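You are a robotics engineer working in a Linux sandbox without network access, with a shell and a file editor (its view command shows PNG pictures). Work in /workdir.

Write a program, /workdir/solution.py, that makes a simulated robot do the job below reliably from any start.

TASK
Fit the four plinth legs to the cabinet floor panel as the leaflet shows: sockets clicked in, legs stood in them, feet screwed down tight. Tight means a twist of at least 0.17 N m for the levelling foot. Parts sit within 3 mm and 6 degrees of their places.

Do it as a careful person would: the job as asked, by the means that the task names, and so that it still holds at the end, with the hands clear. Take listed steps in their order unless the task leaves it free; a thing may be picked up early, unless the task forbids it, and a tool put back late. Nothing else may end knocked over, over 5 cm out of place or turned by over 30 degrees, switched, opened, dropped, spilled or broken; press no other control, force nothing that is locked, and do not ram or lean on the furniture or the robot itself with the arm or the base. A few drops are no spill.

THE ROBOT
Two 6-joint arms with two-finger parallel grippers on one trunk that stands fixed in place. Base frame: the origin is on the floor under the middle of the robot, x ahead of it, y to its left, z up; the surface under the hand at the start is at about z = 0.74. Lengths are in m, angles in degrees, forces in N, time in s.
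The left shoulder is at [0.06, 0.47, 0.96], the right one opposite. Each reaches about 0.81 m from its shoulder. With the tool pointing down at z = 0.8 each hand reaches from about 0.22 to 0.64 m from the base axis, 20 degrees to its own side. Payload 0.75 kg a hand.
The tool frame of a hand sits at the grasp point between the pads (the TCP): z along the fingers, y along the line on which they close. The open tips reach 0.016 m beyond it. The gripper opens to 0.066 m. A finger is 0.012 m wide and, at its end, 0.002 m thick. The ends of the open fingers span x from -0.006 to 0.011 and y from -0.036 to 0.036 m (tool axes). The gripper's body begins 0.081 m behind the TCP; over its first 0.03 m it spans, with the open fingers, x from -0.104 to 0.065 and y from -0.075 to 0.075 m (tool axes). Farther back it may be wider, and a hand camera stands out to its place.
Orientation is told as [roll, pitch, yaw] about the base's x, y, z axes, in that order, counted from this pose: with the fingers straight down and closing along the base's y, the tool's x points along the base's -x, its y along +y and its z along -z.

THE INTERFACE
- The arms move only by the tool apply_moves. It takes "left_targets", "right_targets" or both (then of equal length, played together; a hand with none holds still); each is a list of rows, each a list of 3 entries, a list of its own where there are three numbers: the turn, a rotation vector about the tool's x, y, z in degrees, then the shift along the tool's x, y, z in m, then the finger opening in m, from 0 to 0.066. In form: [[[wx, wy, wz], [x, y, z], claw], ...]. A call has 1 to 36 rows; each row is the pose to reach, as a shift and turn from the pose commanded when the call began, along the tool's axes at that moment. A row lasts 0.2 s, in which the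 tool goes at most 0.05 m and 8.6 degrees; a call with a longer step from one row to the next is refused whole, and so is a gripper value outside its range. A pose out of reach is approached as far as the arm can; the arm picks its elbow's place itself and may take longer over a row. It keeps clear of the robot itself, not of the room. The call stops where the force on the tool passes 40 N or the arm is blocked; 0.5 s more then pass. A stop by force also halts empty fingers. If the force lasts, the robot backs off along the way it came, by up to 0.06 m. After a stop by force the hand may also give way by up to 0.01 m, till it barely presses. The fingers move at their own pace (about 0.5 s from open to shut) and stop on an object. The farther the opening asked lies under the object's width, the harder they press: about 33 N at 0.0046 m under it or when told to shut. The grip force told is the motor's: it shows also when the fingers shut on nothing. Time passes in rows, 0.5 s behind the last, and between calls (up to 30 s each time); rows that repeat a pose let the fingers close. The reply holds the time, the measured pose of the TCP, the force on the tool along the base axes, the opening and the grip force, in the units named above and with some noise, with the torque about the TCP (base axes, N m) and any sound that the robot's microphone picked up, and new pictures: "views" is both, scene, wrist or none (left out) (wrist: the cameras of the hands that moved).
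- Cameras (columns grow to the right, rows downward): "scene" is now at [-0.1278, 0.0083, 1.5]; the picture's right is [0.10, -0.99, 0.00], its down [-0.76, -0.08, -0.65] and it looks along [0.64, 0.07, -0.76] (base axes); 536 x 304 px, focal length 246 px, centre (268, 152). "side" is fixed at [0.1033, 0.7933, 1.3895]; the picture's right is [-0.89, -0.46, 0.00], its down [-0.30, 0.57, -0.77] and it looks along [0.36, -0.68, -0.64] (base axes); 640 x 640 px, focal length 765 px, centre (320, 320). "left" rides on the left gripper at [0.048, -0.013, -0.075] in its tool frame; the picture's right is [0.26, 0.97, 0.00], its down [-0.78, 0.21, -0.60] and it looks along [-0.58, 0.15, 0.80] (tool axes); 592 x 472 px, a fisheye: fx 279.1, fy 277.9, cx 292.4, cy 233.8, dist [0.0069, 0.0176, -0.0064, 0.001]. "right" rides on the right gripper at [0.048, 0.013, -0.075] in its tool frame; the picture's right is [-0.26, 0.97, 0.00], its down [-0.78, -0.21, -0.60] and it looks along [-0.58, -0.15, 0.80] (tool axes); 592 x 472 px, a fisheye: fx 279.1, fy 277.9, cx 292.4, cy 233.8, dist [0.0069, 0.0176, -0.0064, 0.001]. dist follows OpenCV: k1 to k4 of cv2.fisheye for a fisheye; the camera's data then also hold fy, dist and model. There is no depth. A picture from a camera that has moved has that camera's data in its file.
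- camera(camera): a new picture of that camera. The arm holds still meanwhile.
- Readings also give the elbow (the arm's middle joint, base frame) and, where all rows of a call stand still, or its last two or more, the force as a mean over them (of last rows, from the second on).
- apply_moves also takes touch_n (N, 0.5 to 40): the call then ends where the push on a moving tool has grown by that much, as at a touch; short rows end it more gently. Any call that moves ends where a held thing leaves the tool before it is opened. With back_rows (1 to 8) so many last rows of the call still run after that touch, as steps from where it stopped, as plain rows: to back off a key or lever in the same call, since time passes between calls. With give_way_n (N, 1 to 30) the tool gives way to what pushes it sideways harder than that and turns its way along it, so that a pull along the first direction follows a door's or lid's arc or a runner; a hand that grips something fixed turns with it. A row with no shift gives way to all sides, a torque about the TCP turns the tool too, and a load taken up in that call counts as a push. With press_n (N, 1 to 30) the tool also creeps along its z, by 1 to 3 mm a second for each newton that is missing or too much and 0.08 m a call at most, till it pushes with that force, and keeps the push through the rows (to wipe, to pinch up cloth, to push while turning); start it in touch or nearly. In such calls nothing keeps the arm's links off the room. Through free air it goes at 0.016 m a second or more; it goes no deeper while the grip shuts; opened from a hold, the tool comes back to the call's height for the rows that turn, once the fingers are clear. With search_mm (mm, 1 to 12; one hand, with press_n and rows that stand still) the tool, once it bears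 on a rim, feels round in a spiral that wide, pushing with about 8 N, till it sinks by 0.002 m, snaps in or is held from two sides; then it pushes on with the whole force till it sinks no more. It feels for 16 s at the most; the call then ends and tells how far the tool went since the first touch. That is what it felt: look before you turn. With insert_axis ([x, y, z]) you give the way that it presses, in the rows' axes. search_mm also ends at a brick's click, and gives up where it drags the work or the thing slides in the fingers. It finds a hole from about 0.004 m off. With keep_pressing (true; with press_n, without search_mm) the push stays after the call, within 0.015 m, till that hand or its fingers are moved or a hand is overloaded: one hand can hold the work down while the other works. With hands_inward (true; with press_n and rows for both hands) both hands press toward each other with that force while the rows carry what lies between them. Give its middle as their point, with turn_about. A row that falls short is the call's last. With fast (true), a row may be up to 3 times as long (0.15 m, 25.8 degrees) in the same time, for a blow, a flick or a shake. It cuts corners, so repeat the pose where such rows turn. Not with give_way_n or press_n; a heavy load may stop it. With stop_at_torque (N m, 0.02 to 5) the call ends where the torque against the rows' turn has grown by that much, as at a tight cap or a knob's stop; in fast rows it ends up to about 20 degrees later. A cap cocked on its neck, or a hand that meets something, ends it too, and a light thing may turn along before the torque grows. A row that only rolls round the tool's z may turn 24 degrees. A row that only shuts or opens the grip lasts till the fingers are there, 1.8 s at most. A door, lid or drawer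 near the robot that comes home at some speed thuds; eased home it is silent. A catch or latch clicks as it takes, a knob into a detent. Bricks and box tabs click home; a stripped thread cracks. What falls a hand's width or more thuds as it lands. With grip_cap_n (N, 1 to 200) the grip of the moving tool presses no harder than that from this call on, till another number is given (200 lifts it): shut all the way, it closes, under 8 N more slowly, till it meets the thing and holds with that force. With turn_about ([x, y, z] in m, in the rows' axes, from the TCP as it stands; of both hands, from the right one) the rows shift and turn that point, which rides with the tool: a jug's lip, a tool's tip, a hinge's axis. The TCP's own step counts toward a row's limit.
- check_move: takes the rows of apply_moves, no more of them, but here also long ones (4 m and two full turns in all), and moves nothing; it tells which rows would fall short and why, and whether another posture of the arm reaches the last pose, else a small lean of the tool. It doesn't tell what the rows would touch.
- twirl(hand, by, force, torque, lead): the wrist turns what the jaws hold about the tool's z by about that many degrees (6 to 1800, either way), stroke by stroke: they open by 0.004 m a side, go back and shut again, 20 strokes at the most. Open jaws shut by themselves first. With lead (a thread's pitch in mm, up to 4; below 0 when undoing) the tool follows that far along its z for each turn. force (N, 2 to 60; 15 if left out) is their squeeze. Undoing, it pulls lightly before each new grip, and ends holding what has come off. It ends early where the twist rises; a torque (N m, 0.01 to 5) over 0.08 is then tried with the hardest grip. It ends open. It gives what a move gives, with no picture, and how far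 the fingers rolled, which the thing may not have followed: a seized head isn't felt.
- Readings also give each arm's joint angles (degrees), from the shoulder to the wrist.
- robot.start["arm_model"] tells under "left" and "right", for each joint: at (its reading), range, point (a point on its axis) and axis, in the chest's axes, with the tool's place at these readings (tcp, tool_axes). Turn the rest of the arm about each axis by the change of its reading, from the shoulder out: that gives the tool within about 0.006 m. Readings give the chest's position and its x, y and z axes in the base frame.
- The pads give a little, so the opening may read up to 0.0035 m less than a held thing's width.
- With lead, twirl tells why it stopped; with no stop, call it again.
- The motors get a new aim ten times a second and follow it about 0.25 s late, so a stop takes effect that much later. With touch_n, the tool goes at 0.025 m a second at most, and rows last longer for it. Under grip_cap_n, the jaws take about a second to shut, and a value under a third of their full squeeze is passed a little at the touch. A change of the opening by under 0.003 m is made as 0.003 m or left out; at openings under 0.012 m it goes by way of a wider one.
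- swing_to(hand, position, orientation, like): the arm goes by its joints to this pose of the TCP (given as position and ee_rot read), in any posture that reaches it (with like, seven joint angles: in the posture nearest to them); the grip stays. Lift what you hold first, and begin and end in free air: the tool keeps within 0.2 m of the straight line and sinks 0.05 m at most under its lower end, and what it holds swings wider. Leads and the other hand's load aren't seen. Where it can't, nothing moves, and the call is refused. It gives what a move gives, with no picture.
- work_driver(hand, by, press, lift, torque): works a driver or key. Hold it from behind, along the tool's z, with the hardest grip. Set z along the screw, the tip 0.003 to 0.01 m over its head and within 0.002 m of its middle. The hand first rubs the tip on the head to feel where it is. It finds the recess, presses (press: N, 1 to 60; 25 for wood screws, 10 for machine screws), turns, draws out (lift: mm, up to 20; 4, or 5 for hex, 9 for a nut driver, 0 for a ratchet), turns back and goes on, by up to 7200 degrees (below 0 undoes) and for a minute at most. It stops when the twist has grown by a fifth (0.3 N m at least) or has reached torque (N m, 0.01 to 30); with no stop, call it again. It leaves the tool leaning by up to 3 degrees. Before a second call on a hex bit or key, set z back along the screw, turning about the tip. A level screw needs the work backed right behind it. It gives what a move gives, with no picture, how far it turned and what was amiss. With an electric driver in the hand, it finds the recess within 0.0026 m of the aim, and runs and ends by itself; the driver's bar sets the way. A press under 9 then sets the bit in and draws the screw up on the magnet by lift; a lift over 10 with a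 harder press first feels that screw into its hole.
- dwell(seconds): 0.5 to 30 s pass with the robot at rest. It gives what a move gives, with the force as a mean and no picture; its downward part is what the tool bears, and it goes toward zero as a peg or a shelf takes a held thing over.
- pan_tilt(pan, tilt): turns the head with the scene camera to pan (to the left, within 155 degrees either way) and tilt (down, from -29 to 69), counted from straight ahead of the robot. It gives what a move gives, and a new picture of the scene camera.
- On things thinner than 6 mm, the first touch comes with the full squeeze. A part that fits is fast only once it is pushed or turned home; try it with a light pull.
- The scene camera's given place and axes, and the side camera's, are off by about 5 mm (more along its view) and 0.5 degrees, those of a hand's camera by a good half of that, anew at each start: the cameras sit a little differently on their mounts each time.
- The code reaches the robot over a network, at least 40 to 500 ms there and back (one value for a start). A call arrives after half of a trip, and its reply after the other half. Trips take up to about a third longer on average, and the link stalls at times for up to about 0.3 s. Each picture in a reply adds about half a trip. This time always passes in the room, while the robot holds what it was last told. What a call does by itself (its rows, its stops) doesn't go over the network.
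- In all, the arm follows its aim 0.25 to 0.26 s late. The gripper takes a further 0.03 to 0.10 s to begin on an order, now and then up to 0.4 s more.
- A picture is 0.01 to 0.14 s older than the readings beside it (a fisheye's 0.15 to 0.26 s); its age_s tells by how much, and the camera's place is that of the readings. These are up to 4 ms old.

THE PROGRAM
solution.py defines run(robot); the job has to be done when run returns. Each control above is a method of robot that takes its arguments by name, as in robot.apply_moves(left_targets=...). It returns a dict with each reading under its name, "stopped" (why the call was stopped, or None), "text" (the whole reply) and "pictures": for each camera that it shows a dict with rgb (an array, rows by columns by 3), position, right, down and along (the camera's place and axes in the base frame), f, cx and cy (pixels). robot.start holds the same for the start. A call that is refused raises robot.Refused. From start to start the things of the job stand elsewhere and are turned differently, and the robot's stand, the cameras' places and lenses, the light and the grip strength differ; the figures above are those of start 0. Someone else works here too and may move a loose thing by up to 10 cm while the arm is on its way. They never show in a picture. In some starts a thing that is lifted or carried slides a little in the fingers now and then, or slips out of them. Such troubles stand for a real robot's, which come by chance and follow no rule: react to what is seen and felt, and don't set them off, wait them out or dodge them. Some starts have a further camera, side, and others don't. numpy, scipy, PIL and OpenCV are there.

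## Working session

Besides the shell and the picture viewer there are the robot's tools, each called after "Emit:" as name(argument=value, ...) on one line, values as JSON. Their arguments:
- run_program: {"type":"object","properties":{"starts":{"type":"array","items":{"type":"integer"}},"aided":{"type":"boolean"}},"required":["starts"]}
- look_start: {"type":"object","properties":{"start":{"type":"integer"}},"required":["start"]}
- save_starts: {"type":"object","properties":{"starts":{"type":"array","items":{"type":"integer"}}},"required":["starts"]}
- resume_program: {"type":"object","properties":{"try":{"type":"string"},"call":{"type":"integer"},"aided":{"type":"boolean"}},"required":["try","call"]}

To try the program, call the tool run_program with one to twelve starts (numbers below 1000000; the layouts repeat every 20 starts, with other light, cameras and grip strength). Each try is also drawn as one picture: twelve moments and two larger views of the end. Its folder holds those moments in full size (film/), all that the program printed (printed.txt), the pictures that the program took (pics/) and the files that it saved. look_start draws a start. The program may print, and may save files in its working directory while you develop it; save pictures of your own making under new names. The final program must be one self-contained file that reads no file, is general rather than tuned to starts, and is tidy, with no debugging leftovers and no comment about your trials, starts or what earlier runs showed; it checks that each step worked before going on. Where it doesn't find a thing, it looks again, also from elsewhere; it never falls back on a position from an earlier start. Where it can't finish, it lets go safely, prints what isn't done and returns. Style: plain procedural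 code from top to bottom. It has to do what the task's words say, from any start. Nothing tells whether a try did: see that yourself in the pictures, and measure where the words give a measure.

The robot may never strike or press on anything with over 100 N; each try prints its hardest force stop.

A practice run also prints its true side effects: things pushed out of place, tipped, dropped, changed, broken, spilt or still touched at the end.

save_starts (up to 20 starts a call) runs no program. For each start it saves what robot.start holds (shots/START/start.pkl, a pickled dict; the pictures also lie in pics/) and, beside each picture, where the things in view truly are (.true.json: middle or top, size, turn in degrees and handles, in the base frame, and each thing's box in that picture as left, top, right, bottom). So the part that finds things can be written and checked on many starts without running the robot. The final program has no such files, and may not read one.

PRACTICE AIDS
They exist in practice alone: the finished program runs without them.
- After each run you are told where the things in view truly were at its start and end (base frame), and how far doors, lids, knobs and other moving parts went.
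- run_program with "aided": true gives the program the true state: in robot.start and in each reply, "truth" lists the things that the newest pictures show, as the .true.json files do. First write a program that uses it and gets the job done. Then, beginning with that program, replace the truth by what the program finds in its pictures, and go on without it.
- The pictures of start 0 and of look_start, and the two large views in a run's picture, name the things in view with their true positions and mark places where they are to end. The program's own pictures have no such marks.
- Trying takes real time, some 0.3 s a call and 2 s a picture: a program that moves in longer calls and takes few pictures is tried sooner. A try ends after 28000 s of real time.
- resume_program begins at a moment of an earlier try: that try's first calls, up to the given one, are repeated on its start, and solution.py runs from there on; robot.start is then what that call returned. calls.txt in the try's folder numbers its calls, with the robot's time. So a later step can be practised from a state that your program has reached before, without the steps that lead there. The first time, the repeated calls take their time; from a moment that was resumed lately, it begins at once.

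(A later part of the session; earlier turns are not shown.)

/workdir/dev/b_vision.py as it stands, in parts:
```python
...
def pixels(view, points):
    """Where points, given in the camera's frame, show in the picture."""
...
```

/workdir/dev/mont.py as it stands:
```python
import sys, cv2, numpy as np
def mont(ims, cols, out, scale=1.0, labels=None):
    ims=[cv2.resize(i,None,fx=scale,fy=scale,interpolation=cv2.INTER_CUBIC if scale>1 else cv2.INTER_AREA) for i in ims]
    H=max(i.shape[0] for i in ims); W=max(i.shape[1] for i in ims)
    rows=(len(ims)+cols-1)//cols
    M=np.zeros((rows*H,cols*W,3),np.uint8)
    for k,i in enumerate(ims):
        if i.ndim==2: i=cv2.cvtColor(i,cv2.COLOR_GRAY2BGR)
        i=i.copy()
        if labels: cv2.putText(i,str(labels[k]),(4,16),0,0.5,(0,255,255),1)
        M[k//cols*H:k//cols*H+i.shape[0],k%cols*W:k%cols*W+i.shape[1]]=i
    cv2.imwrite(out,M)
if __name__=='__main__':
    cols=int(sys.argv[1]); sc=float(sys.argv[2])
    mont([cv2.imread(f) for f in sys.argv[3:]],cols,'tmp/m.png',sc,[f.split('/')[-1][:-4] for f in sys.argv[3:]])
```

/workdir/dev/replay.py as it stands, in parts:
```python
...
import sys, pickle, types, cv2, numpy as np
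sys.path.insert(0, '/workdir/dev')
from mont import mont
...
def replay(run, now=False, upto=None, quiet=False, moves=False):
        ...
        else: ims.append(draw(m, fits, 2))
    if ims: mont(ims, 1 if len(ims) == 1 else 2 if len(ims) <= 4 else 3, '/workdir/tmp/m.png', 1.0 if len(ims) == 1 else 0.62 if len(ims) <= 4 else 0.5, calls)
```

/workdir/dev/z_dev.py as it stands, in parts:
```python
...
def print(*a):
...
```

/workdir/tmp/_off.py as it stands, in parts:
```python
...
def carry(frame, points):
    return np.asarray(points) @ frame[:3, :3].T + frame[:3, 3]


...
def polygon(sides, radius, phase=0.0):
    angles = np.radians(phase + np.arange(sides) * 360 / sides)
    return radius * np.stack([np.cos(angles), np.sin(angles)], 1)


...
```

```bash
cd /workdir; tail -32 runs/011_start3/trace.txt | cut -c1-200; echo; tail -18 runs/011_start13/trace.txt | cut -c1-230
```

```text
 681 R   gap -14.35 <1.2 -0.1 7.6 yaw 0.2 lean 0.6>
 686 R   foot <0.0 0.2 8.0 yaw 29.7 lean 0.2> 63 0.97
 689 R   twirl [-0.0 0.6 34.6] [-1.8 -2.2 32.9] -19.88 stops so far: 1, the hardest at 46 N | fingers rolled: 140.0 | strokes: 3
 692 R   foot <0.2 0.2 6.2 yaw 41.9 lean 0.2> 60 0.97
 696 R   twirl [1.5 0.2 33.7] [0.2 -0.2 32.1] -140.13 stops so far: 1, the hardest at 46 N | fingers rolled: 140.0 | strokes: 2
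 700 R   foot <0.3 0.3 5.4 yaw 51.8 lean 0.2> 65 1.00
 704 R   twirl [-0.4 -0.5 33.9] [0.6 0.5 35.2] -139.82 stops so far: 1, the hardest at 46 N | fingers rolled: 140.0 | strokes: 2
 706 R   foot <0.2 0.2 4.2 yaw 63.0 lean 0.2> 65 1.00
 710 R   twirl [0.2 0.1 34.0] [0.7 0.2 32.2] -140.33 stops so far: 1, the hardest at 46 N | fingers rolled: 140.0 | strokes: 2
 714 R   foot <0.2 0.0 3.2 yaw 73.1 lean 0.2> 65 1.00
 718 R   twirl [-0.9 -2.6 33.0] [0.4 2.4 38.2] -139.80 stops so far: 1, the hardest at 46 N | fingers rolled: 140.0 | strokes: 2
 721 R   foot <0.4 0.2 1.8 yaw 85.4 lean 0.2> 64 1.00
 724 R   twirl [0.7 -0.3 34.0] [0.3 0.3 34.7] -19.69 stops so far: 1, the hardest at 46 N | fingers rolled: 140.0 | strokes: 3
 728 R   foot <-0.0 -0.1 0.9 yaw 97.4 lean 0.2> 65 0.97
 732 R   twirl [0.6 0.7 35.6] [0.9 0.9 34.8] -139.20 stops so far: 1, the hardest at 46 N | fingers rolled: 140.0 | strokes: 2
 734 R   foot <0.1 0.1 -0.5 yaw 108.4 lean 0.2> 65 1.00
 738 R   twirl [1.1 1.3 35.5] [1.1 0.0 33.8] -64.60 stops so far: 1, the hardest at 46 N | fingers rolled: 101.0 | strokes: 3 | stopped: the twist at the wrist rose to the torque asked for
 740 R   foot <0.6 -0.1 -1.5 yaw 118.5 lean 0.2> 66 1.00
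 744 R   twirl [-0.8 0.5 34.6] [-0.1 1.1 34.8] -10.12 stops so far: 1, the hardest at 46 N | fingers rolled: 6.0 | strokes: 2 | stopped: the twist at the wrist rose to the torque asked for
 746 R   foot <0.2 -0.1 -1.2 yaw 119.4 lean 0.2> 63 0.98
 748 R strip 0.40 stops so far: 1, the hardest at 46 N | fingers rolled: 6.0 | strokes: 2 | stopped: the twist at the wrist rose to the torque asked for
 749 -    truth levelling foot [0.323, -0.094, 0.865] -36.00 0 [0.846, 0.883]
 751 R strip 0.50 stops so far: 1, the hardest at 46 N | fingers rolled: 18.0 | strokes: 2 | stopped: the twist at the wrist rose to the torque asked for
 752 -    truth levelling foot [0.323, -0.095, 0.865] -39.00 0 [0.846, 0.883]
 755 R strip 0.70 stops so far: 1, the hardest at 46 N | fingers rolled: 60.0 | strokes: 1
 756 -    truth levelling foot [0.323, -0.094, 0.865] -41.00 0 [0.846, 0.883]
 758 R strip 0.90 stops so far: 1, the hardest at 46 N | fingers rolled: 60.0 | strokes: 1
 759 -    truth levelling foot [0.323, -0.094, 0.865] -41.00 0 [0.846, 0.883]
 761 R strip 1.20 stops so far: 1, the hardest at 46 N | fingers rolled: 60.0 | strokes: 1
 762 -    truth levelling foot [0.323, -0.094, 0.865] -41.00 0 [0.846, 0.883]
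 765 R  find panel <437.2 41.2 yaw -8.6> 373 0.98 1 trim [0.1 -0.1 -0.3] 
 765 -    truth levelling foot [0.323, -0.094, 0.865] -41.00 0 [0.846, 0.883]

 293 L  find panel <428.7 23.4 yaw -4.3> 371 0.96 1 trim [-0.2 0.1 1.7] 
 293 -    truth plinth leg [0.359, 0.189, 0.816] -93.00 0 [0.763, 0.868]
 296 R take leg 1 (1, -1) [0.0 -15.0 0.0]
 300 R  search rack <505.9 -321.8 yaw 9.1> 0.64 0.82
 300 R  find rack <502.0 -319.3 yaw 9.9> 211 0.73 2 trim [0.3 0.2 1.5] 
 302 R  find rack <502.5 -319.4 yaw 9.8> 196 0.76 2 trim [0.3 0.2 1.5] 
 306 R  grasped [-1.5 2.9 0.4] [-0.5 0.2 0.1] 32.60
 310 R  held leg [-0.8 -2.8 -0.3] [-0.9 -1.3 0.3] 52 0.72 
 316 R  held leg [-0.5 -0.1 0.4] [0.5 -0.3 -0.1] 50 0.70 
 316 R  find panel <429.4 29.1 yaw -3.3> 136 0.99 1 trim [0.3 -0.2 1.0] 
 320 R  held leg [0.3 0.0 -0.3] [-0.3 0.1 0.1] 52 0.73 
 320 R  find panel <429.9 29.2 yaw -3.3> 130 1.00 1 trim [0.3 -0.3 0.8] 
 326 R   at <-1.2 -0.2 22.9 yaw -0.1 lean 0.2>
 327 R    move 8 [0.0 0.0 0.0] [4, [0.236, 0.022, 0.971]] -> [504.7 -130.0 868.9] [-1.5 -14.3 -3.0] F [-0.2 0.1 4.8] g 32.60 
 327 R   gap -3.21 <2.5 -0.0 19.8 yaw 0.2 lean 0.6>
 328 R    move 10 [0.0 0.0 0.0] [10, [0.236, 0.022, 0.971], 4] -> [502.6 -131.2 867.2] [-0.4 -14.8 -2.9] F [-3.2 -0.7 9.1] g 32.30 the right tool went since the first touch: [-0.002, -0.001, -0.0016]
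 328 R   gap -4.88 <1.3 0.3 18.1 yaw 0.4 lean 1.7>
STUCK not in
```

```bash
cd /workdir; grep " R .*rack\|R take\|pull\|stretch\|R  grasp" runs/011_start13/trace.txt | cut -c1-150; python3 - <<'E'
import pickle
L=pickle.load(open('/workdir/runs/011_start13/log.pkl','rb'))
last=None
for i,(n,k,r) in enumerate(L):
    t=[(x['centre'][:2],x['yaw']) for x in r.get('truth') or [] if ('rack' in x['name'] or 'plinth' in x['name']) and x['centre'][1]<-0.2]
    t=sorted(t)
    if t and t!=last and len(t)==3: print(i,t); last=t
L=pickle.load(open('/workdir/runs/011_start3/log.pkl','rb'))
for i in (52,53,54,55,105,106,107,176,177,178):
    r=L[i][2]; h='left' if 'left_targets' in L[i][1] else 'right'
    print(i,r[h+'_position'],r[h+'_force'],r.get(h+'_mean force'),r[h+'_grip_width'],r['stopped'], r.get('heard'))
E
```

```text
  72 R take socket 1 (-1, -1) [0.0 -0.0 0.0]
  77 R  search rack <503.0 -319.0 yaw 8.4> 0.80 0.92
  77 R  find rack <506.8 -319.0 yaw 9.0> 344 0.75 2 trim [0.2 -0.5 0.8] 
  79 R  find rack <505.9 -318.8 yaw 9.1> 324 0.78 2 trim [0.1 -0.4 0.2] 
  82 R  grasped [1.4 1.5 1.2] [0.1 -0.2 -0.2] 36.20
 109 - pull <-100.0 0.0 0.0 yaw 4.0>
 139 L  stretch 576.31 gap 47.09
 141 R  stretch 578.13 gap 37.42
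 179 R take socket -1 (1, -1) [0.0 -0.0 0.0]
 183 R  search rack <505.9 -318.8 yaw 9.1> 0.68 0.74
 183 R  find rack <510.5 -318.8 yaw 9.1> 188 0.59 2 trim [0.1 -0.7 1.0] FAILED
 185 R  find rack <509.5 -319.7 yaw 9.1> 173 0.58 2 trim [-0.1 -0.6 0.9] FAILED
 191 R  grasped [4.6 0.9 2.2] [-0.3 -0.9 -0.3] 35.80
 296 R take leg 1 (1, -1) [0.0 -15.0 0.0]
 300 R  search rack <505.9 -321.8 yaw 9.1> 0.64 0.82
 300 R  find rack <502.0 -319.3 yaw 9.9> 211 0.73 2 trim [0.3 0.2 1.5] 
 302 R  find rack <502.5 -319.4 yaw 9.8> 196 0.76 2 trim [0.3 0.2 1.5] 
 306 R  grasped [-1.5 2.9 0.4] [-0.5 0.2 0.1] 32.60
0 [([0.514, -0.308], -78.0), ([0.589, -0.25], -78.0), ([0.606, -0.33], -78.0)]
50 [([0.508, -0.319], -80.0), ([0.585, -0.264], -86.0), ([0.599, -0.345], -92.0)]
306 [([0.508, -0.319], -80.0), ([0.586, -0.266], -86.0), ([0.599, -0.345], -92.0)]
307 [([0.508, -0.319], -80.0), ([0.585, -0.267], -86.0), ([0.599, -0.345], -92.0)]
308 [([0.508, -0.319], -80.0), ([0.585, -0.266], -87.0), ([0.599, -0.346], -92.0)]
309 [([0.508, -0.319], -80.0), ([0.586, -0.267], -86.0), ([0.599, -0.346], -92.0)]
311 [([0.508, -0.319], -80.0), ([0.587, -0.267], -86.0), ([0.599, -0.346], -92.0)]
52 [0.393, 0.2115, 0.7838] [-1.1, -0.3, 3.7] [-3.87, 2.61, 8.12] 0.0356 stopped in row 10 (left hand): it sank and bears again, or is held from two sides; the commanded pose is now the measured one None
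53 [0.3927, 0.2116, 0.7827] [-10.9, 9.9, 26.9] [-10.16, 8.7, 25.06] 0.0356 None snap
54 [0.3955, 0.2143, 0.7819] [-0.5, 0.3, -0.5] [-10.05, 8.91, 25.66] 0.0512 stopped in row 1 (left hand): the force on the tool passed its limit at 46 N (the readings are from after the stop); the commanded pose is now the measured one None
55 [0.3873, 0.2127, 0.833] [-0.1, 0.2, -1.2] None 0.0656 None None
105 [0.3712, -0.1108, 0.781] [-7.1, -10.0, 26.7] [-6.73, -10.3, 27.0] 0.036 None snap
106 [0.372, -0.1026, 0.7804] [-2.2, -0.4, 19.3] [-2.65, -2.71, 21.02] 0.066 None None
107 [0.3612, -0.1192, 0.8134] [1.3, 0.3, -2.1] None 0.066 None None
176 [0.5274, 0.1952, 0.7825] [-13.5, 8.8, 30.2] [-10.41, 8.11, 25.71] 0.036 None snap
177 [0.5248, 0.1819, 0.7826] [-6.3, 1.4, 25.9] [-7.91, 2.32, 26.13] 0.066 None None
178 [0.5172, 0.2069, 0.7998] [0.3, 0.2, -2.2] None 0.066 None None
```

View /workdir/runs/011_start3/film.png

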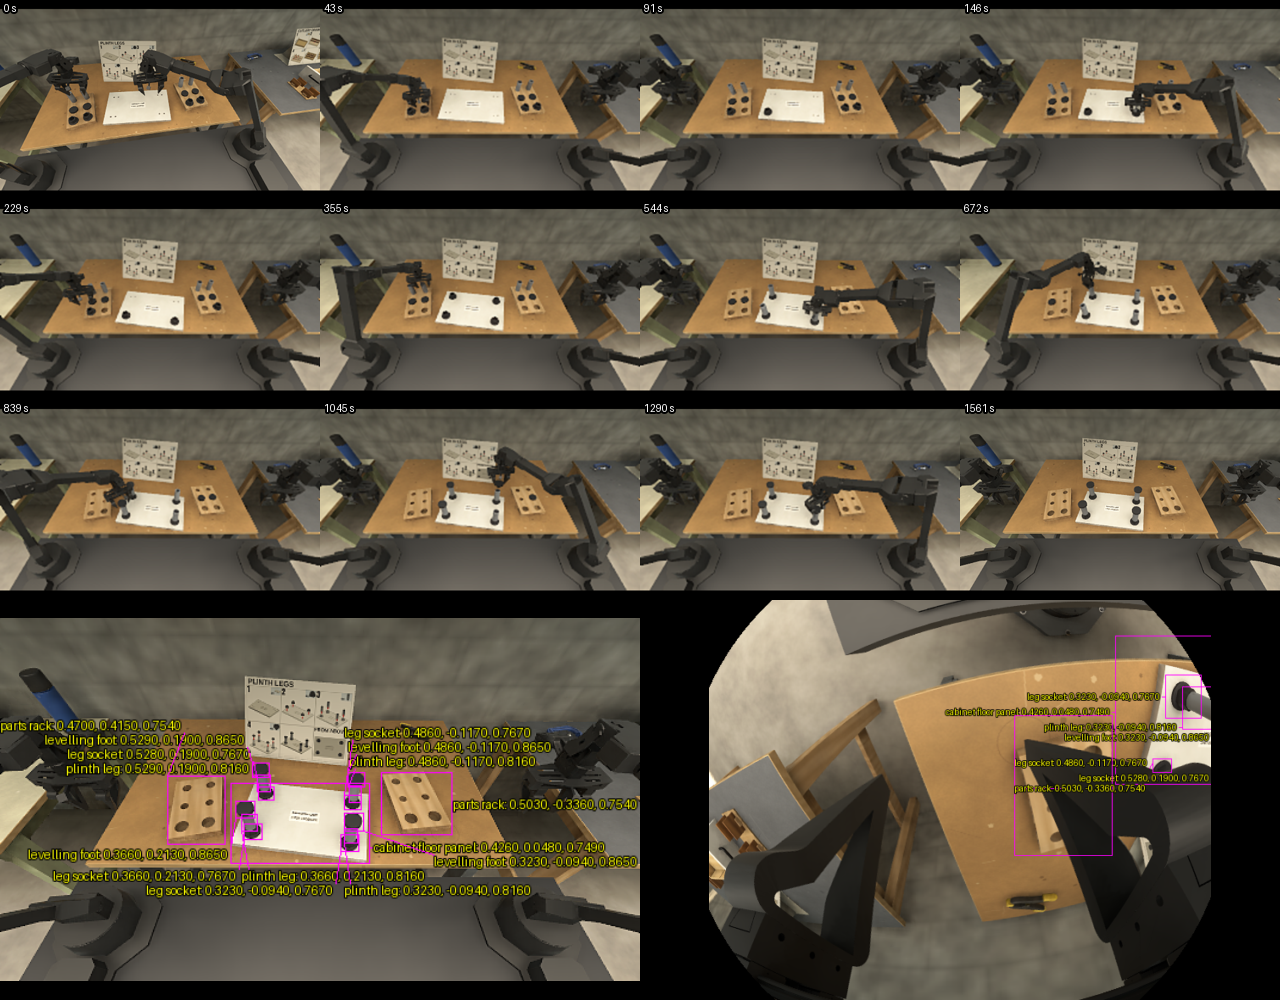

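```bash
cd /workdir; grep survey runs/011_start13/trace.txt; cat > tmp/sp.py <<'E'
import sys; sys.path.insert(0,'/workdir/dev')
from replay import *
ims=[]
for run,calls in (('011_start3',(244,278,309,342)),('011_start13',(310,316))):
    m,L=replay(run,upto=max(calls),quiet=True)
    for c in calls:
        f=[f for f in m.FITS if f[0]==c][0]
        q=m.pixels(f[1],m.carry(f[6],(0,0,0.012-0.087))).astype(int)
        im=(255*(f[1]['rgb'][...,::-1]/255.)**0.6).astype(np.uint8)[max(q[1]-40,0):q[1]+40,q[0]-50:q[0]+50]
        im=cv2.resize(im,None,fx=5,fy=5,interpolation=cv2.INTER_CUBIC)
        for z in (0,0.024):
            for x,y in m.polygon(6,0.015):
                p=(m.pixels(f[1],m.carry(f[6],(x,y,z-0.087)))-(q[0]-50,max(q[1]-40,0))+0.5)*5
                cv2.circle(im,tuple(p.astype(int)),3,(0,0,255) if z==0 else (255,0,0),-1)
        ims.append(im)
mont(ims,3,'/workdir/tmp/m.png')
E
python3 tmp/sp.py
```

```text
   3 - survey panel <544.0 40.0 yaw -3.5> 0.69
   3 - survey rack <464.0 388.0 yaw -15.0> 0.77
   3 - survey rack <512.0 -304.0 yaw 11.2> 0.76
```

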